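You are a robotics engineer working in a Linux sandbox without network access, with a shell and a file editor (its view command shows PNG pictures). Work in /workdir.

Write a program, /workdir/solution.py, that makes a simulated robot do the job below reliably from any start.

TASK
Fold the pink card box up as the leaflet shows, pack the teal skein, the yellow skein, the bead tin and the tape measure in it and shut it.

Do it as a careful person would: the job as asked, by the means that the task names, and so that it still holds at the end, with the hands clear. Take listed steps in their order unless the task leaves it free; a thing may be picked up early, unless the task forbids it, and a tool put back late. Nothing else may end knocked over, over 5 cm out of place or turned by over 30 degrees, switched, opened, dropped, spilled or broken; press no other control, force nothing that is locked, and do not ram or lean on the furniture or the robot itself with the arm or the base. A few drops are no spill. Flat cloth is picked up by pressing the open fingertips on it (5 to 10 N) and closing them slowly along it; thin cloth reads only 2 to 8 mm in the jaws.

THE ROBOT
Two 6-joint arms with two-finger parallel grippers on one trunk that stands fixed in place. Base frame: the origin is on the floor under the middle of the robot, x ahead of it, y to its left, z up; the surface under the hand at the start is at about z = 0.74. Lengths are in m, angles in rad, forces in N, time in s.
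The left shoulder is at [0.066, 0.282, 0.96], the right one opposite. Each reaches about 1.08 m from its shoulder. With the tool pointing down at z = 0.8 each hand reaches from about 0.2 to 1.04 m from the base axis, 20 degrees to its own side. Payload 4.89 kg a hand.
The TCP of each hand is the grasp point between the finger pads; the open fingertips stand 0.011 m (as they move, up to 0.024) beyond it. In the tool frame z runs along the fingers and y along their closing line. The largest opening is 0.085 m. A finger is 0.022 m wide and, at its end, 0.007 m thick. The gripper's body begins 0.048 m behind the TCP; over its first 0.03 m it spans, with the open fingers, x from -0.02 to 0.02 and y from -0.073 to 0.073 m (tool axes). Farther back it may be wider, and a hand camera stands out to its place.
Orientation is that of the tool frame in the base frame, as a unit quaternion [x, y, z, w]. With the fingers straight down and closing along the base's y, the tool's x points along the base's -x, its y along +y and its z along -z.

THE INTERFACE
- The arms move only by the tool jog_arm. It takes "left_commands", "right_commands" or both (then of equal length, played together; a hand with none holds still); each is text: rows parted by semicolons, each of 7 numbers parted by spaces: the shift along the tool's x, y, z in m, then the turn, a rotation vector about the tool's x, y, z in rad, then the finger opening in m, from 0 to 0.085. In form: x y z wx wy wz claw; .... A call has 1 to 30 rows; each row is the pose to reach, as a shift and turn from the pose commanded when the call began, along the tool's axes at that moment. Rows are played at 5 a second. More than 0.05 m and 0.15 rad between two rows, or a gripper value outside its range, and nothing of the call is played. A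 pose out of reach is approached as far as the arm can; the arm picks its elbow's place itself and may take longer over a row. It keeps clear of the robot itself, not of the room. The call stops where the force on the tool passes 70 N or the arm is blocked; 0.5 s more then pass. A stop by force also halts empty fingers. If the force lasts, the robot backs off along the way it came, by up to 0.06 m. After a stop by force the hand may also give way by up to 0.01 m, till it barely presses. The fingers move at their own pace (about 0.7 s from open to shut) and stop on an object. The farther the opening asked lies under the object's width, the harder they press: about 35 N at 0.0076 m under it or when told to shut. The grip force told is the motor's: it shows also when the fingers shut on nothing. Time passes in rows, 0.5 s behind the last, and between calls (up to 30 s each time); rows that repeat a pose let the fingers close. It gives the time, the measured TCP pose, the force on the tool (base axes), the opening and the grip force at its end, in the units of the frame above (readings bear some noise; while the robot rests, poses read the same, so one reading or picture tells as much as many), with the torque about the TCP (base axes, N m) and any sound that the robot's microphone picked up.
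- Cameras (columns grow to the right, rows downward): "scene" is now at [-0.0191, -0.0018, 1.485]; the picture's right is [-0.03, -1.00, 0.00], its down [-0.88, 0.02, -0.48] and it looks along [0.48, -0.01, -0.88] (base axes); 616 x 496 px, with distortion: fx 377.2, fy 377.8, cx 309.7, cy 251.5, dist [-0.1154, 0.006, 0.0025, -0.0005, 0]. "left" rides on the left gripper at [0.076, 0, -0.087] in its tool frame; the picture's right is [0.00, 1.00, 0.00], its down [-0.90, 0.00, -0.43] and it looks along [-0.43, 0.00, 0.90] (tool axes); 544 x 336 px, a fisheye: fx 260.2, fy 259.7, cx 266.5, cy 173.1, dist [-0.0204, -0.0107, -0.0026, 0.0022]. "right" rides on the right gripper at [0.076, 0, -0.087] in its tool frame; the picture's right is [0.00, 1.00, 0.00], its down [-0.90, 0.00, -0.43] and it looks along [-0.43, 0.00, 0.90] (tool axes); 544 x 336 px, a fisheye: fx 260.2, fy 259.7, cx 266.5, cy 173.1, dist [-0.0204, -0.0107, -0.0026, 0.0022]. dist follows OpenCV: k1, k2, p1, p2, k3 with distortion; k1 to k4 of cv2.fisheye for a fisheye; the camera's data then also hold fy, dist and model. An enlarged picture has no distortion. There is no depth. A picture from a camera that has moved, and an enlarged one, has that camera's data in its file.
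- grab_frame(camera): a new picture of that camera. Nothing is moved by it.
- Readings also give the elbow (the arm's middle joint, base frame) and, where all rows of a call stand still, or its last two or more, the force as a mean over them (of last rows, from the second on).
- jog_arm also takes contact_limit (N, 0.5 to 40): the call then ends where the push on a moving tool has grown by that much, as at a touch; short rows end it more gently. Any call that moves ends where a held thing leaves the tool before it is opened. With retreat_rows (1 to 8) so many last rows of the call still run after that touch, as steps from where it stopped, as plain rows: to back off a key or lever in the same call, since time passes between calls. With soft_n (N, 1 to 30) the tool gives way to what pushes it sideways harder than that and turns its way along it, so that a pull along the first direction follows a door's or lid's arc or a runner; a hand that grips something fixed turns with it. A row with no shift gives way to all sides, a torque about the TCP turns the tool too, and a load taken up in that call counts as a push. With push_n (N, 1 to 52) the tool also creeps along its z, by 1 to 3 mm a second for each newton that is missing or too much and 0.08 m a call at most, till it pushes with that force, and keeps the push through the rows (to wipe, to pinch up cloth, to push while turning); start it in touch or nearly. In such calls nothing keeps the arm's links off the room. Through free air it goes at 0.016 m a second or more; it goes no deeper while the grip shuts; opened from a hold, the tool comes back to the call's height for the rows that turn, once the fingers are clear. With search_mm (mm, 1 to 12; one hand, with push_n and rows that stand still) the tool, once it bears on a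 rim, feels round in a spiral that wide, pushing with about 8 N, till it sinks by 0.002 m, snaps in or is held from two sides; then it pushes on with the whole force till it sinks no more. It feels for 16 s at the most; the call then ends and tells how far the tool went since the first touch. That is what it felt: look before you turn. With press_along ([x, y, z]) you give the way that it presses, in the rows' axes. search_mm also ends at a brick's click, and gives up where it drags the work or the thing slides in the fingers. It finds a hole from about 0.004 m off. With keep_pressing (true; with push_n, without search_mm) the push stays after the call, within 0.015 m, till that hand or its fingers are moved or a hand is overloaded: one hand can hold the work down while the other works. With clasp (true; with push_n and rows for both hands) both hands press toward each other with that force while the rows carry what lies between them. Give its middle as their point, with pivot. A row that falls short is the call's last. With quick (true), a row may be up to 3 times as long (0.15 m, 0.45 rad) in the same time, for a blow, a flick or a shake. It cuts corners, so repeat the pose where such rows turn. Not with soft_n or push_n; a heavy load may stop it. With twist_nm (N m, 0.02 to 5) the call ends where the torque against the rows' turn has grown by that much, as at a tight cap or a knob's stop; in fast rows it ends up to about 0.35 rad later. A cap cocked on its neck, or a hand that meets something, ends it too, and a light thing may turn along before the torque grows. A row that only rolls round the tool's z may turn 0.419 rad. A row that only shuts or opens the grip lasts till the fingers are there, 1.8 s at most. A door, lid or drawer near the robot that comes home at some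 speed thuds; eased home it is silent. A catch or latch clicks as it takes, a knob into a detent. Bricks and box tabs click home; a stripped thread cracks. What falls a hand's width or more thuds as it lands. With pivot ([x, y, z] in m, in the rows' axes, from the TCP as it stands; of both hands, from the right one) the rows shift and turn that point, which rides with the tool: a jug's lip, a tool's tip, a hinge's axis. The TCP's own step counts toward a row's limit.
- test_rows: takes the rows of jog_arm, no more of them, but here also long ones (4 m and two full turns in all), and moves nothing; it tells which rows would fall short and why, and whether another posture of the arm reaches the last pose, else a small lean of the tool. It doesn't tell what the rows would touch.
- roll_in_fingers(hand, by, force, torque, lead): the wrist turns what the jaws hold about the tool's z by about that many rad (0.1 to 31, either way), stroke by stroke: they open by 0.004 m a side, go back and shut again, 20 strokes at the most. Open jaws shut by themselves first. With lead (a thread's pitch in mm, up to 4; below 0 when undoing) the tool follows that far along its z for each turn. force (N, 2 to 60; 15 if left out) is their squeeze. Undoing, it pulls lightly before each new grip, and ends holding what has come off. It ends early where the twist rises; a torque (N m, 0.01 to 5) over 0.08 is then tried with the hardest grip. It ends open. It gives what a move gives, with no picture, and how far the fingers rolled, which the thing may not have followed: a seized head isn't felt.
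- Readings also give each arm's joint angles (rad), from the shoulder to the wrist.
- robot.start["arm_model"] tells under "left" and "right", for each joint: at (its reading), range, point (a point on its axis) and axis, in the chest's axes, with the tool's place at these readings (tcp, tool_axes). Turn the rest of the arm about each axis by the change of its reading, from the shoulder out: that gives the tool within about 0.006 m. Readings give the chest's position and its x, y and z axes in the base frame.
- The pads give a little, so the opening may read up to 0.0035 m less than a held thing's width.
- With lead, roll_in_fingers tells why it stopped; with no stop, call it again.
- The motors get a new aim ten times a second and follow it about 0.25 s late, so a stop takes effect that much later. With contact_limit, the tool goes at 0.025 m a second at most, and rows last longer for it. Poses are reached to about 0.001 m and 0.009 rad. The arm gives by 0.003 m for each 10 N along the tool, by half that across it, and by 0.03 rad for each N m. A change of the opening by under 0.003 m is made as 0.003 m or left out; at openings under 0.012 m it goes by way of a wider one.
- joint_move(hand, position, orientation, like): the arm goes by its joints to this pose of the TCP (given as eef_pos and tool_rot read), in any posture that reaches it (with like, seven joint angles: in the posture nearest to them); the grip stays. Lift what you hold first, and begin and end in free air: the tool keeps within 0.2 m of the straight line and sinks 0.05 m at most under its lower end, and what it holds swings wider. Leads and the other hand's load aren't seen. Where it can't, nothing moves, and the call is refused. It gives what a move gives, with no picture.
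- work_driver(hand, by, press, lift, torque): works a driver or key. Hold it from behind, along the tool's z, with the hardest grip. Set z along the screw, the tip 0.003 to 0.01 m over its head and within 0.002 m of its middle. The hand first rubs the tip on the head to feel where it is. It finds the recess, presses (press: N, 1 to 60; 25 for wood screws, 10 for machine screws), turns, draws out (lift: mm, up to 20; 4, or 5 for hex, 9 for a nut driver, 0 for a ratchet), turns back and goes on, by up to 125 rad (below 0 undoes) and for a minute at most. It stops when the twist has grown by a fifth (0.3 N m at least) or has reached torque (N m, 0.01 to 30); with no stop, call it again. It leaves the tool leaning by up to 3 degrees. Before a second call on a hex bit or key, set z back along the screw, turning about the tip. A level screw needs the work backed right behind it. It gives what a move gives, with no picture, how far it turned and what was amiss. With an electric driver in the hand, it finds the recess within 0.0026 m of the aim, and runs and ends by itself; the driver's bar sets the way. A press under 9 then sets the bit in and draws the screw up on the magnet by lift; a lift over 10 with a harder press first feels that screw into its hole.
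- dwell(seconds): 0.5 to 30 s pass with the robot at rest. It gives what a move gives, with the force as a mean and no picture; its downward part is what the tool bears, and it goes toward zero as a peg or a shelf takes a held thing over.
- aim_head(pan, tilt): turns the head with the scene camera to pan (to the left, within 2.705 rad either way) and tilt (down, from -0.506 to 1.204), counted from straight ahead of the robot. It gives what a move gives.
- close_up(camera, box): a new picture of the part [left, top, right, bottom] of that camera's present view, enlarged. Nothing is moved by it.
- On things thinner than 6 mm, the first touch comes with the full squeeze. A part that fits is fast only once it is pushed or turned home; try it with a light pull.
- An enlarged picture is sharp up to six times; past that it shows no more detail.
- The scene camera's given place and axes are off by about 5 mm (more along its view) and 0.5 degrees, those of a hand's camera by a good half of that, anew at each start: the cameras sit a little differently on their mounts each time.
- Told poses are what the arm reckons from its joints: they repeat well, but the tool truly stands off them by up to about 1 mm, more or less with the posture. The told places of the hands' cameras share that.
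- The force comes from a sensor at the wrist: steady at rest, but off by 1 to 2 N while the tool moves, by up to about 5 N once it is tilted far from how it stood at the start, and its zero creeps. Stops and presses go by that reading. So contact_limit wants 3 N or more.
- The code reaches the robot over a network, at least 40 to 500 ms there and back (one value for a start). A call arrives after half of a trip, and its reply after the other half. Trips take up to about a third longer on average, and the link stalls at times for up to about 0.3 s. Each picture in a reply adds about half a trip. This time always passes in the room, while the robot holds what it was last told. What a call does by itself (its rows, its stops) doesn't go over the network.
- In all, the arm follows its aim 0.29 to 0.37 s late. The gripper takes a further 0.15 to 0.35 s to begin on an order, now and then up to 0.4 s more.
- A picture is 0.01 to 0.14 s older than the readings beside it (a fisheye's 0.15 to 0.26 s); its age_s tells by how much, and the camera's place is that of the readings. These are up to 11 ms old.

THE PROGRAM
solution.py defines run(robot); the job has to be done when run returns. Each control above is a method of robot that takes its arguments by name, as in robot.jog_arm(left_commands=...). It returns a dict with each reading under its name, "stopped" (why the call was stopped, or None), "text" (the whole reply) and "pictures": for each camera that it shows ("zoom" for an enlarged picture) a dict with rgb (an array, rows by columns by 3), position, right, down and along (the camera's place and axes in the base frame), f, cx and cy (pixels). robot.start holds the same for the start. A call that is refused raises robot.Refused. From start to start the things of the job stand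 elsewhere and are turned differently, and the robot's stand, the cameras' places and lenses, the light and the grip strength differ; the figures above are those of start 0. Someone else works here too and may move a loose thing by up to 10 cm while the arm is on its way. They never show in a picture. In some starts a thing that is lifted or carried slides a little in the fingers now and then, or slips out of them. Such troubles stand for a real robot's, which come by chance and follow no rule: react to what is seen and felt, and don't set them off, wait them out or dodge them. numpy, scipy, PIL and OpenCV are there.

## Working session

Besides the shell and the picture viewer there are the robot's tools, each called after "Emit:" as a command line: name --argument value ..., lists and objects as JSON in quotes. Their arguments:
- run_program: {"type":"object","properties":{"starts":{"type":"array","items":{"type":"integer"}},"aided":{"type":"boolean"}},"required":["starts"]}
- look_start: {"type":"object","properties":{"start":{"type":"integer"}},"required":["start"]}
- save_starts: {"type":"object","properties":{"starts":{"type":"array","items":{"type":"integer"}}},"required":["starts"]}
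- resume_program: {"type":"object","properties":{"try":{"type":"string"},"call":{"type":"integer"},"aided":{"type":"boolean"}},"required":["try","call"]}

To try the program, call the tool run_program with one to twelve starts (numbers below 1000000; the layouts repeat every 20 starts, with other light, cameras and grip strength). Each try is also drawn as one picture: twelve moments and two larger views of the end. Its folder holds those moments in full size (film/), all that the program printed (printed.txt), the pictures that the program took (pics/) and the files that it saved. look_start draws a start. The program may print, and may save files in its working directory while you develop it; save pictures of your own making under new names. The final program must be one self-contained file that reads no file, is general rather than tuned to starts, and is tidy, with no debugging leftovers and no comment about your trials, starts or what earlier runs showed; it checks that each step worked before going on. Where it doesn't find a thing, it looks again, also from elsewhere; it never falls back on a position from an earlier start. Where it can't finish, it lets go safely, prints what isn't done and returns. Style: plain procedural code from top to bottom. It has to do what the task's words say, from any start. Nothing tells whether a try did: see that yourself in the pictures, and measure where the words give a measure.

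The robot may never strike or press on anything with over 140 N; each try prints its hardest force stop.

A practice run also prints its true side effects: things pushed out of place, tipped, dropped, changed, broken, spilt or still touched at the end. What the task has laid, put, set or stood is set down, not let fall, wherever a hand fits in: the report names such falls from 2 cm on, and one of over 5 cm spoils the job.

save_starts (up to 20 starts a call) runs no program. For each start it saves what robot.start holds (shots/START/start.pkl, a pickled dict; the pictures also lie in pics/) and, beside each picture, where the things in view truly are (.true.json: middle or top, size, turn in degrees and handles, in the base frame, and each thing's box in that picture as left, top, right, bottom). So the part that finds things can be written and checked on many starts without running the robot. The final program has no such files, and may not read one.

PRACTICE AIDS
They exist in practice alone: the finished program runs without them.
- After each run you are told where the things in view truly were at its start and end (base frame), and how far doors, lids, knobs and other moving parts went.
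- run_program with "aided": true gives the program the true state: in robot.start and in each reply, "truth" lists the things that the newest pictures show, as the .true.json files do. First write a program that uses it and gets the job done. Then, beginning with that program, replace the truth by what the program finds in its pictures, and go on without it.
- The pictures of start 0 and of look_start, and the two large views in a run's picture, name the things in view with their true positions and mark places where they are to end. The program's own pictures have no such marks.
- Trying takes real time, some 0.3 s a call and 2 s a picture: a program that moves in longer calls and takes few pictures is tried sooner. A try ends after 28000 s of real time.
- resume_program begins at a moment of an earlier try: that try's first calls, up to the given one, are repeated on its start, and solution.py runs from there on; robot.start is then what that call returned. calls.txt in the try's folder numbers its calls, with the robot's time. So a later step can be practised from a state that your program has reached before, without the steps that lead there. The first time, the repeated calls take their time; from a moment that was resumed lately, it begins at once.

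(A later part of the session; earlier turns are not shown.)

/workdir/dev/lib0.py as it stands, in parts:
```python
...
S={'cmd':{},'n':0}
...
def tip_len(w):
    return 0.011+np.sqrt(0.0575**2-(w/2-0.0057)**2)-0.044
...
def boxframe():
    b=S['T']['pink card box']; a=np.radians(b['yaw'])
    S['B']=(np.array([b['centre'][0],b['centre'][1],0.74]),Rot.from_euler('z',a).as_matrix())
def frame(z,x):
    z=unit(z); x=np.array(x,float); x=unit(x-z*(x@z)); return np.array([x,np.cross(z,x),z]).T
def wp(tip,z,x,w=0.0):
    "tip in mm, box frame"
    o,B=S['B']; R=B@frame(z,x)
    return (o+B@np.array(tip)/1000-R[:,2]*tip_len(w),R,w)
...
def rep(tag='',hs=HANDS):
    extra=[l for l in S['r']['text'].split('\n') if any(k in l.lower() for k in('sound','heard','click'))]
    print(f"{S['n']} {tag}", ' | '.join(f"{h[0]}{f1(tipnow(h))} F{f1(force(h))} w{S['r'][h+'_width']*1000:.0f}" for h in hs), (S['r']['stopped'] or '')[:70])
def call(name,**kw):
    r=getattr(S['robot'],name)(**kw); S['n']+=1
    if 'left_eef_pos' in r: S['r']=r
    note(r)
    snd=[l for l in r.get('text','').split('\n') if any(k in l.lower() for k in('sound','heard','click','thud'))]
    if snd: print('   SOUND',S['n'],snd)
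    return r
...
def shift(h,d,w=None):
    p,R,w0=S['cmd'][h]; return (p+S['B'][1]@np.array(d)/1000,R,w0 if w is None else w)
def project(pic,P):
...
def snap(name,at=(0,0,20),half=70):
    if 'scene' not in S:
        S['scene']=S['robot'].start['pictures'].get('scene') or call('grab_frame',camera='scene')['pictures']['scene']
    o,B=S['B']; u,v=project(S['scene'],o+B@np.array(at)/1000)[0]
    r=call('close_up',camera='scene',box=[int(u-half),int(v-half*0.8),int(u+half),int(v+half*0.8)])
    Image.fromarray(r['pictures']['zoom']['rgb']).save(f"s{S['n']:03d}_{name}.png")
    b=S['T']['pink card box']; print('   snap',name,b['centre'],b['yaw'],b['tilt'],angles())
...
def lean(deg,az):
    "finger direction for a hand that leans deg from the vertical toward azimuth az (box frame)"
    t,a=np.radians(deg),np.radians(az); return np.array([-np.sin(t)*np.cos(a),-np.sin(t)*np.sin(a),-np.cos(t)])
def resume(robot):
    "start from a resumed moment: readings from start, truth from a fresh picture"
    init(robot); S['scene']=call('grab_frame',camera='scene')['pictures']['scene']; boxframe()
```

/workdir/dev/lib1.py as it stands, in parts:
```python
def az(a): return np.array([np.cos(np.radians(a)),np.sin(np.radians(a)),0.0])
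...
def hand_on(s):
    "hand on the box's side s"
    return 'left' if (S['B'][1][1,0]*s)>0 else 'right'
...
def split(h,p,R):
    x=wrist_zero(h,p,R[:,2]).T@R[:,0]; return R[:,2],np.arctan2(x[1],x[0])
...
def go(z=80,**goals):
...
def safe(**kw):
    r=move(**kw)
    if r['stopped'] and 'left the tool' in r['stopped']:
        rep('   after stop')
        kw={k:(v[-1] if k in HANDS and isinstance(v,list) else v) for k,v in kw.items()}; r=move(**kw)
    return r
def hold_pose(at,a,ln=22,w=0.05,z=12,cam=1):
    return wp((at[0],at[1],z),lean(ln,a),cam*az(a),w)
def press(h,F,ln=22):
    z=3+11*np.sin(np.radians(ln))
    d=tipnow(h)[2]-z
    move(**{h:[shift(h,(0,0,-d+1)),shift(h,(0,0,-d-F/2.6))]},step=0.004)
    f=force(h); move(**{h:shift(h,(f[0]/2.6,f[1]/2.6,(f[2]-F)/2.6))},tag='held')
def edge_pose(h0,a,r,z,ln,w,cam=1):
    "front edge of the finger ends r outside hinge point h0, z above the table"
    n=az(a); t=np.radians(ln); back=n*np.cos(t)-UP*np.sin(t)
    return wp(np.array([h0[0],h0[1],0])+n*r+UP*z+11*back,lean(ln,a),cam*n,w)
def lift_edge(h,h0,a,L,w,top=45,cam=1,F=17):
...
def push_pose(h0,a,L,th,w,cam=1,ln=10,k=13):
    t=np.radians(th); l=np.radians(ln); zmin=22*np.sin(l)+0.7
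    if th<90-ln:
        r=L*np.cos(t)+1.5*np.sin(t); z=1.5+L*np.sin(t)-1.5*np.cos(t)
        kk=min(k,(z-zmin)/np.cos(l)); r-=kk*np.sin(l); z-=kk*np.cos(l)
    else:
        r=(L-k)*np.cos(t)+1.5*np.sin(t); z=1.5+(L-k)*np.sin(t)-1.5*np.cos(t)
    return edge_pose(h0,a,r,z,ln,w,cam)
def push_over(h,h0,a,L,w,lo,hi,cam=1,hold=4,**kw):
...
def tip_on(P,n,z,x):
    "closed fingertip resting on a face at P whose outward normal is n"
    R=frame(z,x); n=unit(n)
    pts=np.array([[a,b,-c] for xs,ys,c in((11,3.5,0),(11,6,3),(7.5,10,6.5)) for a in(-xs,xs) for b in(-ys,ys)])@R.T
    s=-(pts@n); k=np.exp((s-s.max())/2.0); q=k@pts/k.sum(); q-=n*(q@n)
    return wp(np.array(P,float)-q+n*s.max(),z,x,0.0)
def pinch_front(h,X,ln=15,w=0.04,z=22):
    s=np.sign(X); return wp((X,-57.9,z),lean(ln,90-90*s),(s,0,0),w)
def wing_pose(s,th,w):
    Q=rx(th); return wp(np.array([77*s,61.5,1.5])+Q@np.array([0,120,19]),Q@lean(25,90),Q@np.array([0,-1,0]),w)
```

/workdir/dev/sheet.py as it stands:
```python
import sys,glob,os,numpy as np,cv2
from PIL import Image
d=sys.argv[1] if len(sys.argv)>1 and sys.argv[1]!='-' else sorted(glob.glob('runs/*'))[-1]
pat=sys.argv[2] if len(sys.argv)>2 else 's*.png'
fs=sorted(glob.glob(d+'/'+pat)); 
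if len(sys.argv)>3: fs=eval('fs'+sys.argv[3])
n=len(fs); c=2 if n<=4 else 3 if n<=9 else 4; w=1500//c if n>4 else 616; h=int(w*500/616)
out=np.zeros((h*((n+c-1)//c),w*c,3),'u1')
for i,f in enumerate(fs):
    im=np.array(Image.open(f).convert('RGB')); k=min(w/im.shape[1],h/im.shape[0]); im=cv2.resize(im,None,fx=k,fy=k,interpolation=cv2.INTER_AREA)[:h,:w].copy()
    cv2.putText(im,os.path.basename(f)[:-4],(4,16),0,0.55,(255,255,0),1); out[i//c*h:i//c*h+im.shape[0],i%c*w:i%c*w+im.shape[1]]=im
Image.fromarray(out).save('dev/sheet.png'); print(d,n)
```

Emit:
resume_program --try "027_start6" --call 242 --aided true

```text
start 6: the program ran to its end; ended at 491 s after 17 calls; force stops 0; side effects: kit box roll is still touched; kit box lid is still touched; picture: runs/029_start6/film.png
truly, at the start (base frame, m): pink card box middle [0.526, 0.064, 0.741], turned -97.0 degrees; skein middle [0.577, 0.389, 0.757], turned -176.0 degrees; pink card box inside top [0.528, 0.064, 0.743], turned -97.0 degrees; skein middle [0.576, 0.309, 0.757], turned 175.0 degrees; bead tin middle [0.589, -0.173, 0.756], turned -42.0 degrees; tape measure middle [0.527, -0.229, 0.754], turned -20.0 degrees; skein board middle [0.577, 0.349, 0.743], turned 179.0 degrees; notions board middle [0.557, -0.201, 0.743], turned -50.0 degrees; pink card box right back ear middle [0.598, -0.051, 0.741], turned to 0.0 degrees (shut 90.0, open 0.0); pink card box right lid wing middle [0.682, -0.05, 0.741], turned to 0.0 degrees (shut 90.0, open 0.0); pink card box right side middle [0.513, -0.041, 0.741], turned to -0.0 degrees (shut 90.0, open 0.0); pink card box left side middle [0.539, 0.169, 0.741], turned to -0.0 degrees (shut 90.0, open 0.0); pink card box left front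 ear middle [0.452, 0.18, 0.741], turned to -0.0 degrees (shut 90.0, open 0.0); pink card box left back ear middle [0.623, 0.159, 0.741], turned to 0.0 degrees (shut 90.0, open 0.0); pink card box right front ear middle [0.426, -0.03, 0.741], turned to -0.0 degrees (shut 90.0, open 0.0); pink card box back wall middle [0.611, 0.054, 0.741], turned to -0.0 degrees (shut 90.0, open 0.0)
truly, at the end (base frame, m): pink card box middle [0.518, 0.069, 0.742], turned -99.0 degrees; skein middle [0.515, 0.02, 0.755], turned 171.0 degrees; pink card box inside top [0.52, 0.068, 0.744], turned -99.0 degrees; skein middle [0.531, 0.117, 0.755], turned 172.0 degrees; bead tin middle [0.549, 0.065, 0.754], turned -50.0 degrees; tape measure middle [0.499, 0.073, 0.752], turned -8.0 degrees; pink card box wall top middle [0.461, 0.077, 0.79], turned to 87.7 degrees (shut 90.0, open 0.0); pink card box lid middle [0.54, 0.066, 0.832], turned to 41.8 degrees (shut 90.0, open 0.0); pink card box front wall middle [0.457, 0.078, 0.766], turned to 90.5 degrees (shut 90.0, open 0.0); pink card box right lid wing middle [0.513, -0.013, 0.823], turned to 76.0 degrees (shut 90.0, open 0.0); pink card box lid flap middle [0.482, 0.074, 0.871], turned to 53.5 degrees (shut 90.0, open 0.0); pink card box left lid wing middle [0.537, 0.147, 0.822], turned to 79.1 degrees (shut 90.0, open 0.0); pink card box left side middle [0.53, 0.15, 0.766], turned to 89.1 degrees (shut 90.0, open 0.0); pink card box right back ear middle [0.567, 0.006, 0.767], turned to 90.5 degrees (shut 90.0, open 0.0); pink card box back wall middle [0.579, 0.06, 0.767], turned to 90.6 degrees (shut 90.0, open 0.0); pink card box right side middle [0.506, -0.012, 0.766], turned to 89.1 degrees (shut 90.0, open 0.0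)
truly, parts that move: pink card box right back ear turns from 90 (shut) to 0 (open) degrees: 0 at the start, 0 to 90.5 on the way, 90.5 at the end; pink card box right lid wing turns from 90 (shut) to 0 (open) degrees: 0 at the start, 0 to 76.2 on the way, 76 at the end; pink card box right side turns from 90 (shut) to 0 (open) degrees: -0 at the start, -0 to 89.1 on the way, 89.1 at the end; pink card box left side turns from 90 (shut) to 0 (open) degrees: -0 at the start, -0 to 89.1 on the way, 89.1 at the end; pink card box left front ear turns from 90 (shut) to 0 (open) degrees: -0 at the start, -0 to 90.8 on the way, 90.8 at the end; pink card box left back ear turns from 90 (shut) to 0 (open) degrees: 0 at the start, 0 to 84.7 on the way, 84.7 at the end; pink card box right front ear turns from 90 (shut) to 0 (open) degrees: -0 at the start, -0 to 90.8 on the way, 90.8 at the end; pink card box back wall turns from 90 (shut) to 0 (open) degrees: -0 at the start, -0 to 90.6 on the way, 90.6 at the end
8 lid115 l(-32.3 -50.4 58.9) F(-1.2 -2.4 11.2) w0 | r(30.3 39.8 120.4) F(0.7 2.1 0.0) w0 
   snap lid115 [0.521, 0.07, 0.742] -97.0 0 front 89.4 top 87.7 inner 91.5 sides 89.1 89.1 fears 89.6 89.6 bears 84.7 84.7 back ? lid 24.2 flap 53.5 wings 80.0 76.2
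10 lid125 l(-32.3 -50.4 58.9) F(-1.4 -2.7 11.3) w0 | r(30.5 27.2 113.8) F(-1.1 2.4 -0.2) w0 
   snap lid125 [0.52, 0.07, 0.742] -97.0 0 front 89.5 top 87.7 inner 91.5 sides 89.1 89.1 fears 89.6 89.6 bears 84.7 84.7 back ? lid 34.2 flap 53.5 wings 80.0 76.2
12 lid133 l(-32.3 -50.5 58.9) F(-1.4 -3.1 11.4) w0 | r(30.6 18.2 107.7) F(-1.6 3.0 1.2) w0 
   snap lid133 [0.52, 0.07, 0.742] -97.0 1 front 89.6 top 87.7 inner 91.5 sides 89.1 89.1 fears 89.7 89.7 bears 84.7 84.7 back ? lid 41.4 flap 53.5 wings 79.9 76.2
14 lid140 l(-32.4 -50.9 59.0) F(-1.8 -3.9 11.3) w0 | r(31.6 14.4 107.2) F(4.0 10.5 12.2) w0 
   snap lid140 [0.519, 0.069, 0.743] -98.0 1 front 90.5 top 87.7 inner 91.5 sides 89.1 89.1 fears 90.8 90.8 bears 84.7 84.7 back ? lid 41.8 flap 53.5 wings 79.3 76.0
```

```bash
cd /workdir; python3 dev/sheet.py
```

```text
runs/029_start6 6
```

View /workdir/dev/sheet.png

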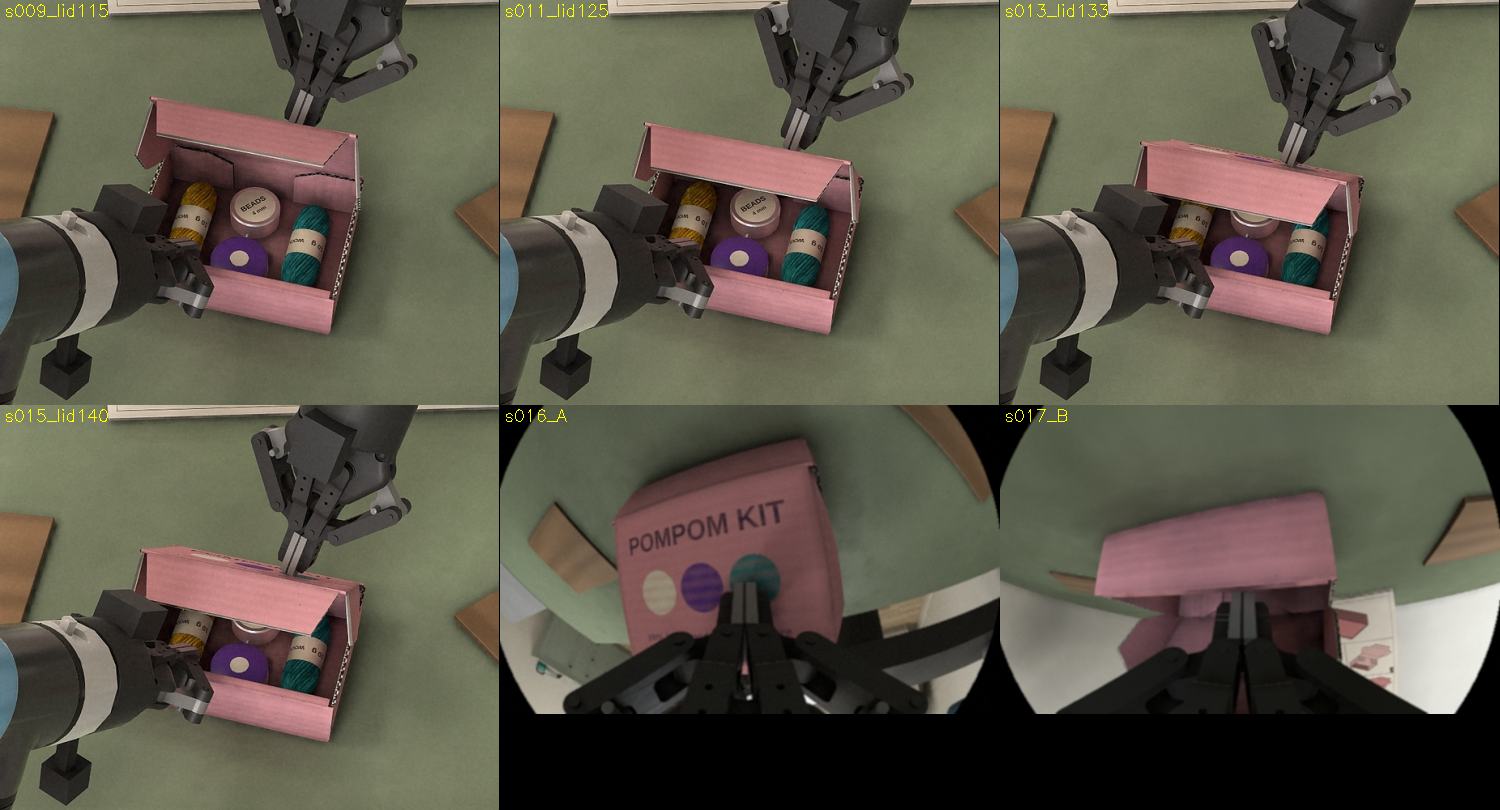

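```bash
cd /workdir; cat > dev/e19.py <<'E'
def crease(W,h0,a,L,w,lo,hi,cam=1,hold=4,key=''):
    first=push_pose(h0,a,L,lo,w,cam)
    P=[(first[0]+S['B'][1]@az(a)*0.007,first[1],w)]+[push_pose(h0,a,L,t,w,cam) for t in np.linspace(lo,hi,int((hi-lo)/7)+2)]
    safe(**{W:P},step=0.012); call('dwell',seconds=hold); rep('over',[W])
    def ang():
        o,B=S['B']; u,v=project(S['scene'],o+B@np.array([h0[0],h0[1],10])/1000)[0]
        r=call('close_up',camera='scene',box=[int(u-30),int(v-25),int(u+30),int(v+25)]); return S['T'][key]['now']
    m=ang()
    P=[push_pose(h0,a,L,t,w,cam) for t in np.linspace(hi,70,8)[1:]]
    safe(**{W:P+[(P[-1][0]+S['B'][1]@az(a)*0.015,P[-1][1],w)]},step=0.012)
    print('   CREASE',key,'cmd',hi,'hold',hold,'max',m,'rest',ang())
def run(robot):
    resume(robot); S['peek']=0
    S['B']=(S['B'][0],Rot.from_euler('z',-96.5,degrees=True).as_matrix())
    for s,seq in ((1,((150,4),(160,4))),(-1,((160,4),(160,12)))):
        W,H=hand_on(s),hand_on(-s); a=90-90*s; h0=(77*s,180)
        go(z=90,**{H:hold_pose((-22*s,175),a+180,ln=22,w=0.0),W:edge_pose(h0,a,50,10,5,0.018)})
        press(H,32)
        lift_edge(W,h0,a,40.3,0.018); lo=16
        for hi,hold in seq:
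            crease(W,h0,a,40.3,0.018,lo,hi,hold=hold,key=('right' if s>0 else 'left')+' lid wing'); lo=70
        safe(**{H:shift(H,(0,0,20))})
    W,H=hand_on(1),hand_on(-1); h0=(0,222.4)
    go(z=90,**{H:hold_pose((-25,132),215,ln=26,w=0.0),W:edge_pose(h0,90,50,10,5,0.036,cam=-1)})
    press(H,32,26)
    lift_edge(W,h0,90,40.1,0.036,cam=-1); lo=16
    for hi,hold in((160,4),(170,4),(178,4),(178,10)):
        crease(W,h0,90,40.1,0.036,lo,hi,cam=-1,hold=hold,key='lid flap'); lo=70
    snap('flap',(0,180,20),70)
E
dev/mk e19
```

```text
(no output)
```

Emit:
resume_program --try "023_start6" --call 149 --aided true

```text
start 6: the program ran to its end; ended at 434 s after 68 calls; force stops 0; side effects: kit box lid is still touched; picture: runs/030_start6/film.png
truly, at the start (base frame, m): pink card box middle [0.526, 0.064, 0.741], turned -97.0 degrees; skein middle [0.577, 0.389, 0.757], turned -176.0 degrees; pink card box inside top [0.528, 0.064, 0.743], turned -97.0 degrees; skein middle [0.576, 0.309, 0.757], turned 175.0 degrees; bead tin middle [0.589, -0.173, 0.756], turned -42.0 degrees; tape measure middle [0.527, -0.229, 0.754], turned -20.0 degrees; skein board middle [0.577, 0.349, 0.743], turned 179.0 degrees; notions board middle [0.557, -0.201, 0.743], turned -50.0 degrees; pink card box right back ear middle [0.598, -0.051, 0.741], turned to 0.0 degrees (shut 90.0, open 0.0); pink card box right lid wing middle [0.682, -0.05, 0.741], turned to 0.0 degrees (shut 90.0, open 0.0); pink card box right side middle [0.513, -0.041, 0.741], turned to -0.0 degrees (shut 90.0, open 0.0); pink card box left side middle [0.539, 0.169, 0.741], turned to -0.0 degrees (shut 90.0, open 0.0); pink card box left front ear middle [0.452, 0.18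, 0.741], turned to -0.0 degrees (shut 90.0, open 0.0); pink card box left back ear middle [0.623, 0.159, 0.741], turned to 0.0 degrees (shut 90.0, open 0.0); pink card box right front ear middle [0.426, -0.03, 0.741], turned to -0.0 degrees (shut 90.0, open 0.0); pink card box back wall middle [0.611, 0.054, 0.741], turned to -0.0 degrees (shut 90.0, open 0.0)
truly, at the end (base frame, m): pink card box middle [0.522, 0.067, 0.742], turned -97.0 degrees; skein middle [0.577, 0.389, 0.757], turned -176.0 degrees; pink card box inside top [0.523, 0.067, 0.743], turned -97.0 degrees; skein middle [0.576, 0.309, 0.757], turned 175.0 degrees; bead tin middle [0.589, -0.173, 0.756], turned -42.0 degrees; tape measure middle [0.527, -0.229, 0.754], turned -20.0 degrees; pink card box lid flap middle [0.739, 0.041, 0.761], turned to 102.6 degrees (shut 90.0, open 0.0); pink card box lid middle [0.687, 0.047, 0.741], turned to 0.1 degrees (shut 90.0, open 0.0); pink card box back wall middle [0.607, 0.057, 0.741], turned to -0.1 degrees (shut 90.0, open 0.0); pink card box left lid wing middle [0.699, 0.121, 0.759], turned to 96.5 degrees (shut 90.0, open 0.0); pink card box left back ear middle [0.591, 0.114, 0.766], turned to 80.1 degrees (shut 90.0, open 0.0); pink card box right back ear middle [0.578, 0.005, 0.766], turned to 80.2 degrees (shut 90.0, open 0.0); pink card box right lid wing middle [0.68, -0.029, 0.759], turned to 91.7 degrees (shut 90.0, open 0.0); box leaflet middle [0.916, 0.048, 0.873], turned -81.0 degrees; pink card box left side middle [0.532, 0.148, 0.766], turned to 89.7 degrees (shut 90.0, open 0.0); pink card box right side middle [0.512, -0.014, 0.766], turned to 89.7 degrees (shut 90.0, open 0.0)
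truly, parts that move: pink card box right back ear turns from 90 (shut) to 0 (open) degrees: 0 at the start, 0 to 80.2 on the way, 80.2 at the end; pink card box right lid wing turns from 90 (shut) to 0 (open) degrees: 0 at the start, 0 to 155.6 on the way, 91.7 at the end; pink card box right side turns from 90 (shut) to 0 (open) degrees: -0 at the start, -0 to 89.7 on the way, 89.7 at the end; pink card box left side turns from 90 (shut) to 0 (open) degrees: -0 at the start, -0 to 89.7 on the way, 89.7 at the end; pink card box left front ear turns from 90 (shut) to 0 (open) degrees: -0 at the start, -0 to -0 on the way, -0 at the end; pink card box left back ear turns from 90 (shut) to 0 (open) degrees: 0 at the start, 0 to 80.2 on the way, 80.1 at the end; pink card box right front ear turns from 90 (shut) to 0 (open) degrees: -0 at the start, -0 to 89.6 on the way, 89.6 at the end; pink card box back wall turns from 90 (shut) to 0 (open) degrees: -0 at the start, -0.1 to -0 on the way, -0.1 at the end
5 held l(-22.0 175.4 7.0) F(0.3 -1.6 29.9) w0 
6 seat r(134.2 179.7 1.2) F(-0.0 -0.8 3.6) w18 
7 in r(126.0 180.4 1.1) F(15.7 -1.3 5.4) w18 
8 lifted r(113.3 180.4 28.6) F(12.9 -0.8 7.4) w18 
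11 over r(64.5 180.1 17.2) F(0.6 0.1 2.7) w18 
   CREASE right lid wing cmd 150 hold 4 max 142.3 rest 82.3
16 over r(62.5 179.7 11.6) F(-0.3 1.1 2.7) w18 
   CREASE right lid wing cmd 160 hold 4 max 155.6 rest 91.7
24 held r(22.1 175.4 6.4) F(0.6 -2.1 29.4) w0 
25 seat l(-133.9 179.4 1.6) F(-0.0 -2.4 3.6) w18 
26 in l(-128.8 179.9 1.7) F(-21.1 -0.7 3.4) w18 
27 lifted l(-115.5 180.0 30.5) F(-12.1 -0.8 7.7) w18 
30 over l(-63.0 179.8 11.2) F(-2.2 0.2 2.5) w18 
   CREASE left lid wing cmd 160 hold 4 max 159.7 rest 92.7
35 over l(-62.3 180.0 10.9) F(-1.8 0.7 2.3) w18 
   CREASE left lid wing cmd 160 hold 12 max 160.8 rest 96.5
43 held l(-24.5 132.1 7.7) F(0.2 0.1 29.2) w0 
44 seat r(0.1 279.8 1.1) F(0.7 -1.0 3.0) w36 
45 in r(1.3 271.5 1.0) F(0.3 13.4 2.3) w36 
46 lifted r(1.9 258.8 28.6) F(2.4 10.3 4.9) w37 
49 over r(0.0 208.9 12.4) F(0.0 0.0 3.2) w36 
   CREASE lid flap cmd 160 hold 4 max 153.2 rest 88.7
54 over r(0.0 206.7 7.0) F(0.7 -0.2 2.9) w36 
   CREASE lid flap cmd 170 hold 4 max 166.1 rest 98.3
59 over r(-0.3 207.1 5.0) F(0.7 -0.8 7.2) w37 
   CREASE lid flap cmd 178 hold 4 max 170.4 rest 102.0
64 over r(-0.4 207.3 5.3) F(1.0 -0.6 6.8) w37 
   CREASE lid flap cmd 178 hold 10 max 170.3 rest 102.6
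   snap flap [0.522, 0.067, 0.742] -97.0 0 front 89.4 top 92.4 inner 86.7 sides 89.7 89.7 fears ? 89.6 bears 80.1 80.2 back -0.1 lid 0.1 flap 102.6 wings 96.5 91.7
```

```bash
cd /workdir
cat > dev/e20.py <<'E'
def chain(Th,thf):
    be=min(Th,90); u=lambda d:np.array([0,np.cos(np.radians(d)),np.sin(np.radians(d))])
    H=np.array([0,61.5,1.5])+47.8*u(be); return H,u(Th),u(Th-90),H+113.1*u(Th),u(Th+thf),u(Th+thf-90)
def lid_pose(Th,X=15,out=0,r=None):
    H,d,n,*_=chain(Th,0); z=lean(22,55); x=az(70)
    if Th<75:
        P=H+113.1*d+1.5*n+z*16+[X,out,0]
        return tip_on(P,(0,1,0),z,x)
    return tip_on(H+d*(r or np.interp(Th,[75,100],[95,82]))+n*(1.5+out)+[X,0,0],n,z,x)
def run(robot):
    resume(robot)
    W,H=hand_on(1),hand_on(-1)
    safe(**{H:shift(H,(0,0,20))})
    go(z=90,**{H:pinch_front(H,-45),W:wing_pose(1,0,0.035)})
    safe(**{H:[pinch_front(H,-45,w=0)]*6,W:[wing_pose(1,0,0)]*6},tag='pinched')
    safe(**{W:[wing_pose(1,t,0) for t in np.linspace(0,86,16)]},step=0.012,turn=0.08)
    call('dwell',seconds=3)
    safe(**{W:[wing_pose(1,t,0) for t in np.linspace(86,54,6)]},step=0.012,turn=0.08)
    safe(**{W:[wing_pose(1,54,0.035)]*4,H:[pinch_front(H,-45)]*4})
    p,R,w=S['cmd'][W]; safe(**{W:(p-R[:,2]*0.05,R,w)})
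    go(z=170,**{h:wp((200*s,-50,170),lean(0,0),(0,-1,0),0.0) for s,h in((1,W),(-1,H))})
    snap('lid',(0,80,60),80); boxframe()
    A,B=W,H
    def st(t): rep(t); snap(t,(0,10,60),80)
    top=lambda z:tip_on((-35,-58,z),(0,0,1),lean(45,250),az(250))
    go(z=170,**{B:top(62),A:lid_pose(42,out=25)})
    safe(**{B:top(47)},step=0.004)
    safe(**{A:[lid_pose(t) for t in np.linspace(42,130,20)]},step=0.012)
    safe(**{A:[lid_pose(t) for t in np.linspace(130,142,4)]},step=0.012); st('142')
    safe(**{B:[shift(B,(0,-5,10)),shift(B,(-120,-50,40))]},step=0.02)
    for lo,hi in((142,155),(155,163),(163,172),(172,180)):
        safe(**{A:[lid_pose(t) for t in np.linspace(lo,hi,4)]},step=0.006); st(f'lid{hi}')
    safe(**{A:lid_pose(180,out=-5)},step=0.002); st('pressed')
    safe(**{A:lid_pose(180,out=60)},step=0.005); st('off')
E
dev/mk e20
```

```text
(no output)
```

Emit:
resume_program --try "030_start6" --call 217 --aided true

```text
start 6: the program ran to its end; ended at 501 s after 33 calls; force stops 0; side effects: kit box lid is still touched; picture: runs/031_start6/film.png
truly, at the start (base frame, m): pink card box middle [0.526, 0.064, 0.741], turned -97.0 degrees; skein middle [0.577, 0.389, 0.757], turned -176.0 degrees; pink card box inside top [0.528, 0.064, 0.743], turned -97.0 degrees; skein middle [0.576, 0.309, 0.757], turned 175.0 degrees; bead tin middle [0.589, -0.173, 0.756], turned -42.0 degrees; tape measure middle [0.527, -0.229, 0.754], turned -20.0 degrees; skein board middle [0.577, 0.349, 0.743], turned 179.0 degrees; notions board middle [0.557, -0.201, 0.743], turned -50.0 degrees; pink card box right back ear middle [0.598, -0.051, 0.741], turned to 0.0 degrees (shut 90.0, open 0.0); pink card box right lid wing middle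 [0.682, -0.05, 0.741], turned to 0.0 degrees (shut 90.0, open 0.0); pink card box right side middle [0.513, -0.041, 0.741], turned to -0.0 degrees (shut 90.0, open 0.0); pink card box left side middle [0.539, 0.169, 0.741], turned to -0.0 degrees (shut 90.0, open 0.0); pink card box left front ear middle [0.452, 0.18, 0.741], turned to -0.0 degrees (shut 90.0, open 0.0); pink card box left back ear middle [0.623, 0.159, 0.741], turned to 0.0 degrees (shut 90.0, open 0.0); pink card box right front ear middle [0.426, -0.03, 0.741], turned to -0.0 degrees (shut 90.0, open 0.0); pink card box back wall middle [0.611, 0.054, 0.741], turned to -0.0 degrees (shut 90.0, open 0.0)
truly, at the end (base frame, m): pink card box middle [0.456, 0.079, 0.742], turned -102.0 degrees; skein middle [0.577, 0.389, 0.757], turned -176.0 degrees; pink card box inside top [0.457, 0.079, 0.743], turned -102.0 degrees; skein middle [0.576, 0.309, 0.757], turned 175.0 degrees; bead tin middle [0.589, -0.173, 0.756], turned -42.0 degrees; tape measure middle [0.527, -0.229, 0.754], turned -20.0 degrees; pink card box lid middle [0.499, 0.07, 0.831], turned to 58.0 degrees (shut 90.0, open 0.0); pink card box lid flap middle [0.453, 0.08, 0.861], turned to 102.2 degrees (shut 90.0, open 0.0); pink card box right lid wing middle [0.467, -0.002, 0.823], turned to 89.7 degrees (shut 90.0, open 0.0); pink card box left lid wing middle [0.5, 0.147, 0.823], turned to 96.4 degrees (shut 90.0, open 0.0); pink card box left side middle [0.473, 0.159, 0.766], turned to 89.6 degrees (shut 90.0, open 0.0); pink card box back wall middle [0.524, 0.064, 0.764], turned to 69.2 degrees (shut 90.0, open 0.0); pink card box right back ear middle [0.502, 0.013, 0.766], turned to 88.2 degrees (shut 90.0, open 0.0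); pink card box left back ear middle [0.525, 0.12, 0.766], turned to 88.2 degrees (shut 90.0, open 0.0); pink card box wall top middle [0.398, 0.092, 0.79], turned to 87.5 degrees (shut 90.0, open 0.0); pink card box right side middle [0.438, 0.0, 0.766], turned to 89.6 degrees (shut 90.0, open 0.0)
truly, parts that move: pink card box right back ear turns from 90 (shut) to 0 (open) degrees: 0 at the start, 0 to 90 on the way, 88.2 at the end; pink card box right lid wing turns from 90 (shut) to 0 (open) degrees: 0 at the start, 0 to 155.6 on the way, 89.7 at the end; pink card box right side turns from 90 (shut) to 0 (open) degrees: -0 at the start, -0 to 89.7 on the way, 89.6 at the end; pink card box left side turns from 90 (shut) to 0 (open) degrees: -0 at the start, -0 to 89.7 on the way, 89.6 at the end; pink card box left front ear turns from 90 (shut) to 0 (open) degrees: -0 at the start, -0 to -0 on the way, -0 at the end; pink card box left back ear turns from 90 (shut) to 0 (open) degrees: 0 at the start, 0 to 90 on the way, 88.2 at the end; pink card box right front ear turns from 90 (shut) to 0 (open) degrees: -0 at the start, -0 to 89.8 on the way, 89.6 at the end; pink card box back wall turns from 90 (shut) to 0 (open) degrees: -0 at the start, -0.1 to 90.5 on the way, 69.2 at the end
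!! go left 0.011312266949004389 None
5 pinched l(-45.5 -58.8 22.3) F(-0.8 -2.1 0.0) w10 | r(77.3 181.6 21.2) F(0.1 1.0 -0.8) w3 
   snap lid [0.521, 0.067, 0.742] -97.0 0 front 89.4 top 87.5 inner 91.6 sides 89.2 89.2 fears ? 89.6 bears 84.8 84.8 back 38.3 lid 6.0 flap 102.5 wings 96.5 89.7
19 142 l(-32.5 -50.3 58.7) F(-1.2 -2.7 9.8) w0 | r(14.7 8.3 97.2) F(-0.5 2.1 0.2) w0 
   snap 142 [0.522, 0.067, 0.743] -97.0 1 front 90.4 top 87.5 inner 91.6 sides 89.2 89.2 fears ? 89.8 bears 84.8 84.8 back 90.5 lid 52.0 flap 102.5 wings 96.5 89.7
22 lid155 l(-123.5 -89.0 87.8) F(-0.6 -0.7 -0.3) w0 | r(12.8 -8.4 84.3) F(-0.2 1.3 0.7) w0 
   snap lid155 [0.506, 0.07, 0.741] -98.0 0 front 89.4 top 87.5 inner 91.6 sides 89.2 89.2 fears ? 89.8 bears 90.0 90.0 back 90.5 lid 60.3 flap 102.5 wings 96.4 89.7
24 lid163 l(-123.5 -89.0 87.8) F(-0.7 -0.7 -0.2) w0 | r(11.5 -19.7 76.2) F(-0.2 1.0 0.1) w0 
   snap lid163 [0.498, 0.073, 0.741] -98.0 0 front 89.4 top 87.5 inner 91.6 sides 89.2 89.2 fears ? 89.8 bears 90.0 90.0 back 90.5 lid 66.7 flap 102.5 wings 96.4 89.7
26 lid172 l(-123.5 -89.0 87.9) F(-0.8 -0.5 -0.2) w0 | r(10.4 -26.9 65.9) F(0.4 0.8 0.9) w0 
   snap lid172 [0.494, 0.074, 0.741] -99.0 0 front 89.4 top 87.5 inner 91.6 sides 89.2 89.2 fears ? 89.6 bears 90.0 90.0 back 90.5 lid 77.6 flap 102.4 wings 96.4 89.7
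28 lid180 l(-123.5 -89.0 87.9) F(-0.7 -0.6 -0.3) w0 | r(10.6 -29.6 54.5) F(-0.3 -0.0 2.3) w0 
   snap lid180 [0.493, 0.074, 0.741] -99.0 0 front 89.4 top 87.5 inner 91.6 sides 89.2 89.2 fears ? 89.6 bears 90.0 90.0 back 90.5 lid 90.1 flap 102.3 wings 96.4 89.7
30 pressed l(-123.5 -89.1 87.9) F(-0.9 -0.8 -0.1) w0 | r(10.6 -29.5 50.9) F(0.5 -0.7 6.0) w0 
   snap pressed [0.493, 0.074, 0.741] -99.0 0 front 89.4 top 87.5 inner 91.6 sides 89.2 89.6 fears ? 89.6 bears 90.0 89.8 back 90.4 lid 93.6 flap 102.2 wings 96.4 89.7
32 off l(-123.5 -89.0 87.9) F(-0.7 -0.8 -0.3) w0 | r(10.5 -29.5 113.7) F(0.2 0.6 -0.6) w0 
   snap off [0.456, 0.079, 0.742] -102.0 0 front 89.4 top 87.5 inner 91.6 sides 89.6 89.6 fears ? 89.6 bears 88.2 88.2 back 69.2 lid 58.0 flap 102.2 wings 96.4 89.7
```

```bash
cd /workdir; python3 dev/sheet.py; cat runs/031_start6/calls.txt | tail -34 | cut -c1-100
```

```text
runs/031_start6 8
217 434.4 s close_up
218 434.6 s grab_frame
219 435.6 s jog_arm
220 436.9 s jog_arm
221 440.7 s jog_arm
222 443.5 s jog_arm
223 450.3 s jog_arm
224 451.2 s jog_arm
225 454.8 s dwell
226 457.8 s jog_arm
227 459.3 s jog_arm
228 460.4 s jog_arm
229 462.2 s jog_arm
230 466.7 s jog_arm
231 466.9 s close_up
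232 470.3 s jog_arm
233 474.3 s jog_arm
234 475.8 s jog_arm
235 482.6 s jog_arm
236 484.1 s jog_arm
237 484.2 s close_up
238 486.7 s jog_arm
239 488.9 s jog_arm
240 489.0 s close_up
241 490.9 s jog_arm
242 491.0 s close_up
243 492.9 s jog_arm
244 493.0 s close_up
245 494.9 s jog_arm
246 494.9 s close_up
247 496.7 s jog_arm
248 496.7 s close_up
249 500.4 s jog_arm
250 500.5 s close_up
```

View /workdir/dev/sheet.png

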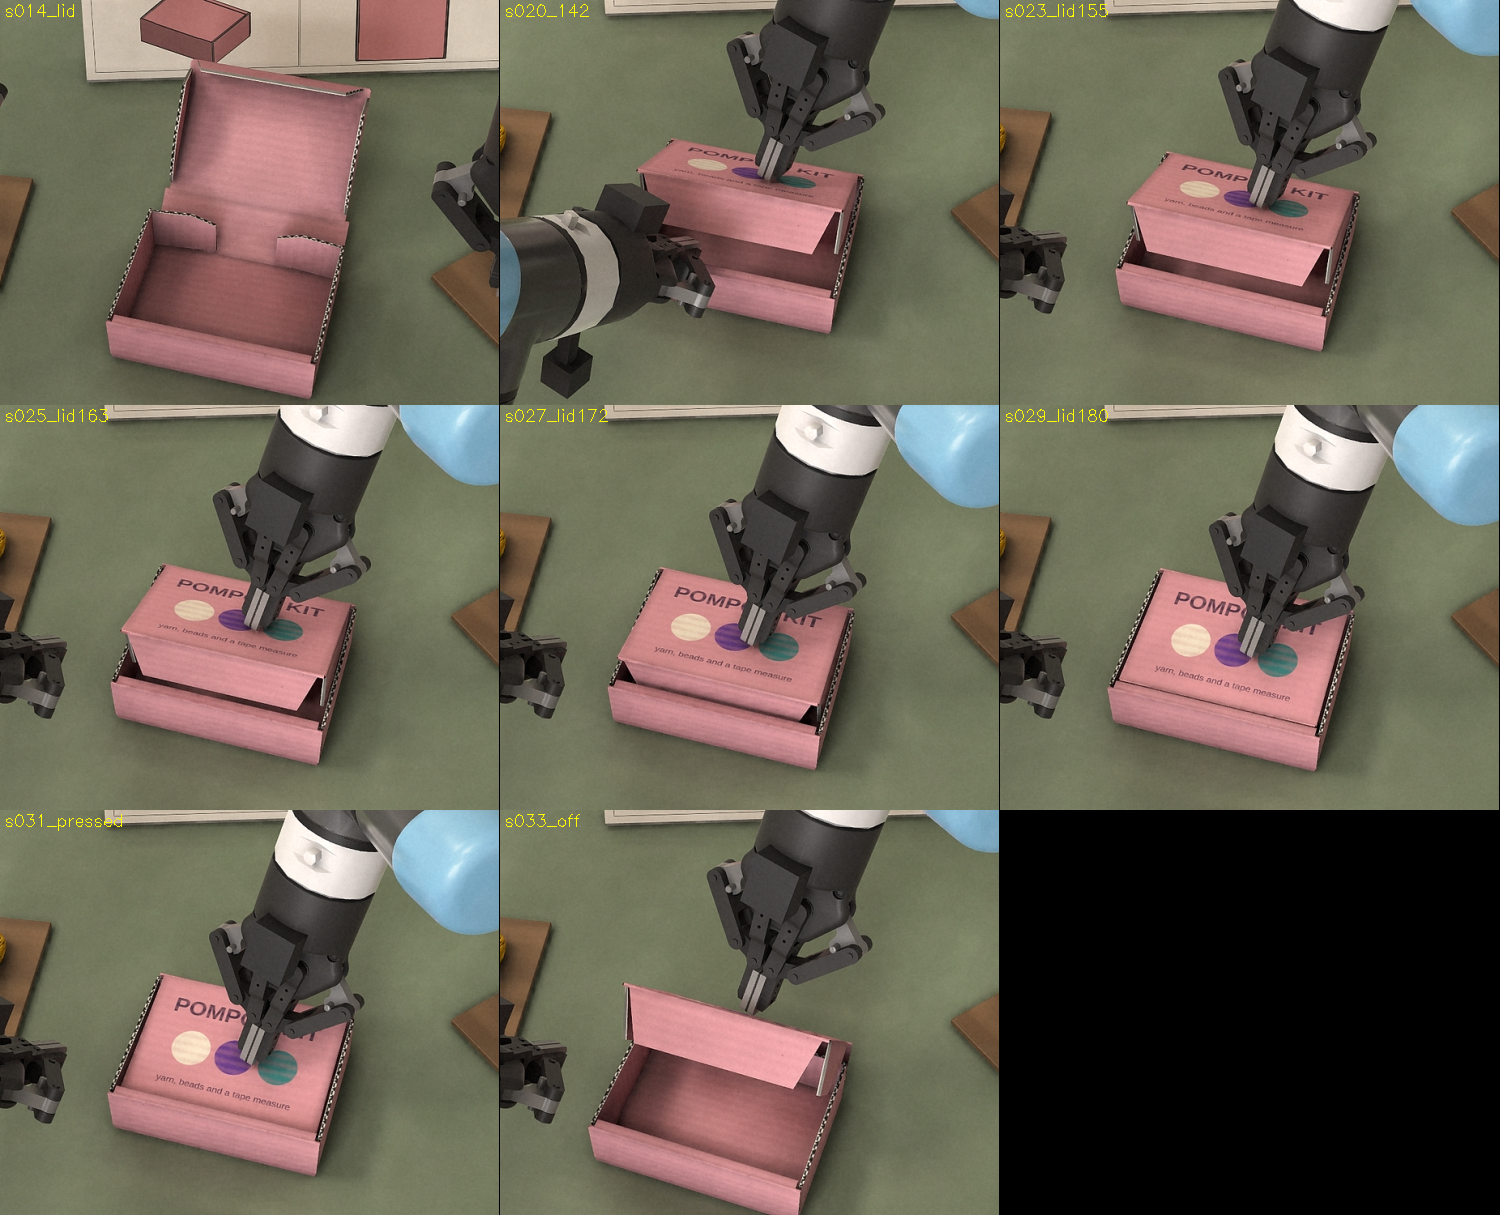

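```bash
cd /workdir
cat >> dev/lib1.py <<'E'
def chain(Th,thf):
    be=min(Th,90); u=lambda d:np.array([0,np.cos(np.radians(d)),np.sin(np.radians(d))])
    H=np.array([0,61.5,1.5])+47.8*u(be); return H,u(Th),u(Th-90),H+113.1*u(Th),u(Th+thf),u(Th+thf-90)
def edge_at(P,a,ln,w=0.0,cam=1): return edge_pose(P[:2],a,0,P[2],ln,w,cam)
def lid_pose(Th,X=8,out=0,r=78):
    H,d,n,*_=chain(Th,0); ln=float(np.clip(180-Th-14,-6,20))
    if Th<70:
        return edge_at(H+113.1*d+1.5*n+lean(ln,90)*16+[X,out,0],90,ln)
    return edge_at(H+d*np.interp(Th,[70,100],[97,r])+n*(1.5+out)+[X,0,0],90,ln)
def flap_pose(Th,thf,X=-12,out=0,r=25):
    H,d,n,F,fd,fn=chain(Th,thf)
    return edge_at(F+fd*r+fn*(1.5+out)+[X,0,0],270,float(np.interp(Th+thf,[195,260],[14,25])))
def carry(h,t,ang,w,to,wopen):
    c=np.array(t['centre']); a=np.radians(ang); V=(0,0,-1)
    cands=[frame(V,(sg*np.cos(a),sg*np.sin(a),0)) for sg in(1,-1)]
    R=min(cands,key=lambda R:abs(split(h,c,R)[1]))
    p=np.array([c[0],c[1],0.746+0.005+tip_len(w)])
    go(z=90,**{h:(p,R,w+0.02)})
    safe(**{h:[(p,R,w-0.006)]*5})
    g=wp((to[0],to[1],3+5+2),V,(0,-1,0),w); g=(g[0],g[1],w-0.006)
    go(z=100,**{h:g}); rep('down',[h])
    safe(**{h:[(g[0],g[1],wopen)]*5}); safe(**{h:shift(h,(0,0,100))})
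    go(z=120,**{h:wp((200*(1 if h=='right' else -1),0,120),V,(0,-1,0),0.05)})
E
cat > dev/e21.py <<'E'
def run(robot):
    resume(robot); S['peek']=0
    W,H=hand_on(1),hand_on(-1); h0=(0,222.4)
    go(z=90,**{H:hold_pose((-25,140),210,ln=22,w=0.0),W:edge_pose(h0,90,50,10,5,0.036,cam=-1)})
    press(H,32)
    lift_edge(W,h0,90,40.1,0.036,cam=-1)
    push_over(W,h0,90,40.1,0.036,16,105,cam=-1)
    safe(**{H:shift(H,(0,0,20))})
    go(z=90,**{H:pinch_front(H,-45),W:wing_pose(1,0,0.035)})
    safe(**{H:[pinch_front(H,-45,w=0)]*6,W:[wing_pose(1,0,0)]*6},tag='pinched')
    safe(**{W:[wing_pose(1,t,0) for t in np.linspace(0,86,16)]},step=0.012,turn=0.08)
    call('dwell',seconds=3)
    safe(**{W:[wing_pose(1,t,0) for t in np.linspace(86,54,6)]},step=0.012,turn=0.08)
    safe(**{W:[wing_pose(1,54,0.035)]*4,H:[pinch_front(H,-45)]*4})
    p,R,w=S['cmd'][W]; safe(**{W:(p-R[:,2]*0.05,R,w)})
    go(z=160,**{h:wp((200*s,-50,160),lean(0,0),(0,-1,0),0.05) for s,h in((1,W),(-1,H))})
    snap('lid',(0,80,60),80); boxframe()
    r=call('close_up',camera='scene',box=[0,100,250,300]); sk=[t for t in r['truth'] if t['name']=='skein']
    r=call('close_up',camera='scene',box=[380,100,615,300])
    t=S['T']['tape measure']; carry('right',t,t['yaw'],0.047,(0,-16),0.055)
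    t=S['T']['bead tin']; carry('right',t,0,0.042,(0,33),0.05)
    for t,X in zip(sk,(49,-49)): carry('left',t,t['yaw'],0.030,(X,6),0.034)
    snap('packed',(0,30,30),70); boxframe()
    A,B=W,H
    def st(t): rep(t); snap(t,(0,10,60),80)
    top=lambda z:tip_on((-35,-58,z),(0,0,1),lean(45,250),az(250))
    go(z=170,**{B:top(62),A:lid_pose(42,out=25)})
    safe(**{B:top(47)},step=0.004)
    safe(**{A:[lid_pose(t) for t in np.linspace(42,130,20)]},step=0.012)
    safe(**{A:[lid_pose(t) for t in np.linspace(130,140,4)]},step=0.012); st('140')
E
dev/mk e21
```

```text
(no output)
```

Emit:
resume_program --try "030_start6" --call 188 --aided true

```text
start 6: the program ran to its end; ended at 514 s after 67 calls; force stops 0; side effects: kit box roll is still touched; kit box lid is still touched; picture: runs/032_start6/film.png
truly, at the start (base frame, m): pink card box middle [0.526, 0.064, 0.741], turned -97.0 degrees; skein middle [0.577, 0.389, 0.757], turned -176.0 degrees; pink card box inside top [0.528, 0.064, 0.743], turned -97.0 degrees; skein middle [0.576, 0.309, 0.757], turned 175.0 degrees; bead tin middle [0.589, -0.173, 0.756], turned -42.0 degrees; tape measure middle [0.527, -0.229, 0.754], turned -20.0 degrees; skein board middle [0.577, 0.349, 0.743], turned 179.0 degrees; notions board middle [0.557, -0.201, 0.743], turned -50.0 degrees; pink card box right back ear middle [0.598, -0.051, 0.741], turned to 0.0 degrees (shut 90.0, open 0.0); pink card box right lid wing middle [0.682, -0.05, 0.741], turned to 0.0 degrees (shut 90.0, open 0.0); pink card box right side middle [0.513, -0.041, 0.741], turned to -0.0 degrees (shut 90.0, open 0.0); pink card box left side middle [0.539, 0.169, 0.741], turned to -0.0 degrees (shut 90.0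, open 0.0); pink card box left front ear middle [0.452, 0.18, 0.741], turned to -0.0 degrees (shut 90.0, open 0.0); pink card box left back ear middle [0.623, 0.159, 0.741], turned to 0.0 degrees (shut 90.0, open 0.0); pink card box right front ear middle [0.426, -0.03, 0.741], turned to -0.0 degrees (shut 90.0, open 0.0); pink card box back wall middle [0.611, 0.054, 0.741], turned to -0.0 degrees (shut 90.0, open 0.0)
truly, at the end (base frame, m): pink card box middle [0.522, 0.07, 0.742], turned -97.0 degrees; skein middle [0.523, 0.021, 0.755], turned 173.0 degrees; pink card box inside top [0.524, 0.07, 0.743], turned -97.0 degrees; skein middle [0.535, 0.117, 0.755], turned 173.0 degrees; bead tin middle [0.554, 0.066, 0.753], turned -48.0 degrees; tape measure middle [0.506, 0.073, 0.752], turned -7.0 degrees; pink card box lid middle [0.539, 0.068, 0.826], turned to 49.8 degrees (shut 90.0, open 0.0); pink card box wall top middle [0.464, 0.077, 0.79], turned to 87.8 degrees (shut 90.0, open 0.0); pink card box lid flap middle [0.477, 0.076, 0.856], turned to 56.1 degrees (shut 90.0, open 0.0); pink card box front wall middle [0.461, 0.078, 0.766], turned to 89.4 degrees (shut 90.0, open 0.0); pink card box inner wall middle [0.468, 0.077, 0.766], turned to 91.4 degrees (shut 90.0, open 0.0); pink card box left lid wing middle [0.536, 0.144, 0.814], turned to 96.4 degrees (shut 90.0, open 0.0); pink card box right lid wing middle [0.516, -0.007, 0.814], turned to 89.3 degrees (shut 90.0, open 0.0); pink card box left side middle [0.532, 0.151, 0.766], turned to 89.1 degrees (shut 90.0, open 0.0); pink card box back wall middle [0.583, 0.062, 0.766], turned to 90.5 degrees (shut 90.0, open 0.0); pink card box right back ear middle [0.573, 0.008, 0.766], turned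 to 90.1 degrees (shut 90.0, open 0.0)
truly, parts that move: pink card box right back ear turns from 90 (shut) to 0 (open) degrees: 0 at the start, 0 to 90.1 on the way, 90.1 at the end; pink card box right lid wing turns from 90 (shut) to 0 (open) degrees: 0 at the start, 0 to 155.6 on the way, 89.3 at the end; pink card box right side turns from 90 (shut) to 0 (open) degrees: -0 at the start, -0 to 89.7 on the way, 89.1 at the end; pink card box left side turns from 90 (shut) to 0 (open) degrees: -0 at the start, -0 to 89.7 on the way, 89.1 at the end; pink card box left front ear turns from 90 (shut) to 0 (open) degrees: -0 at the start, -0 to -0 on the way, -0 at the end; pink card box left back ear turns from 90 (shut) to 0 (open) degrees: 0 at the start, 0 to 86.1 on the way, 84.4 at the end; pink card box right front ear turns from 90 (shut) to 0 (open) degrees: -0 at the start, -0 to 89.6 on the way, 89.6 at the end; pink card box back wall turns from 90 (shut) to 0 (open) degrees: -0 at the start, -0.1 to 90.5 on the way, 90.5 at the end
5 held l(-24.9 139.9 6.9) F(0.0 0.6 29.0) w0 
6 seat r(0.1 279.0 1.3) F(0.0 -0.3 3.1) w36 
7 in r(1.7 272.4 1.2) F(1.2 16.4 1.7) w36 
8 lifted r(1.7 259.6 29.3) F(0.9 9.2 4.5) w36 
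10 over 105 r(0.3 229.3 27.2) F(-1.2 3.4 1.8) w36 
16 pinched l(-45.2 -58.8 21.8) F(-1.0 -3.1 0.7) w10 | r(77.4 182.6 20.5) F(0.4 2.3 -0.9) w3 
   snap lid [0.522, 0.067, 0.742] -97.0 0 front 89.4 top 87.8 inner 91.4 sides 89.2 89.2 fears ? 89.6 bears 84.6 84.6 back 36.9 lid 6.0 flap 56.1 wings 96.5 89.3
31 down r(-0.1 -16.0 12.5) F(-0.8 -0.1 -1.1) w47 
39 down r(-0.1 31.8 10.2) F(-0.6 -0.3 -0.8) w42 
47 down l(49.2 8.3 10.3) F(-1.5 -1.0 1.7) w30 
55 down l(-48.6 5.6 11.2) F(0.5 -1.5 3.0) w30 
   snap packed [0.522, 0.07, 0.741] -97.0 0 front 89.4 top 87.8 inner 91.4 sides 89.1 89.1 fears ? 89.6 bears 84.4 84.4 back 36.4 lid 5.9 flap 56.1 wings 96.5 89.3
66 140 l(-31.5 -50.7 59.2) F(0.5 -1.7 9.3) w0 | r(8.2 13.4 96.3) F(-0.2 1.5 0.3) w0 
   snap 140 [0.522, 0.07, 0.742] -97.0 0 front 89.4 top 87.8 inner 91.4 sides 89.1 89.1 fears ? 89.6 bears 84.4 84.4 back 90.5 lid 49.8 flap 56.1 wings 96.4 89.3
```

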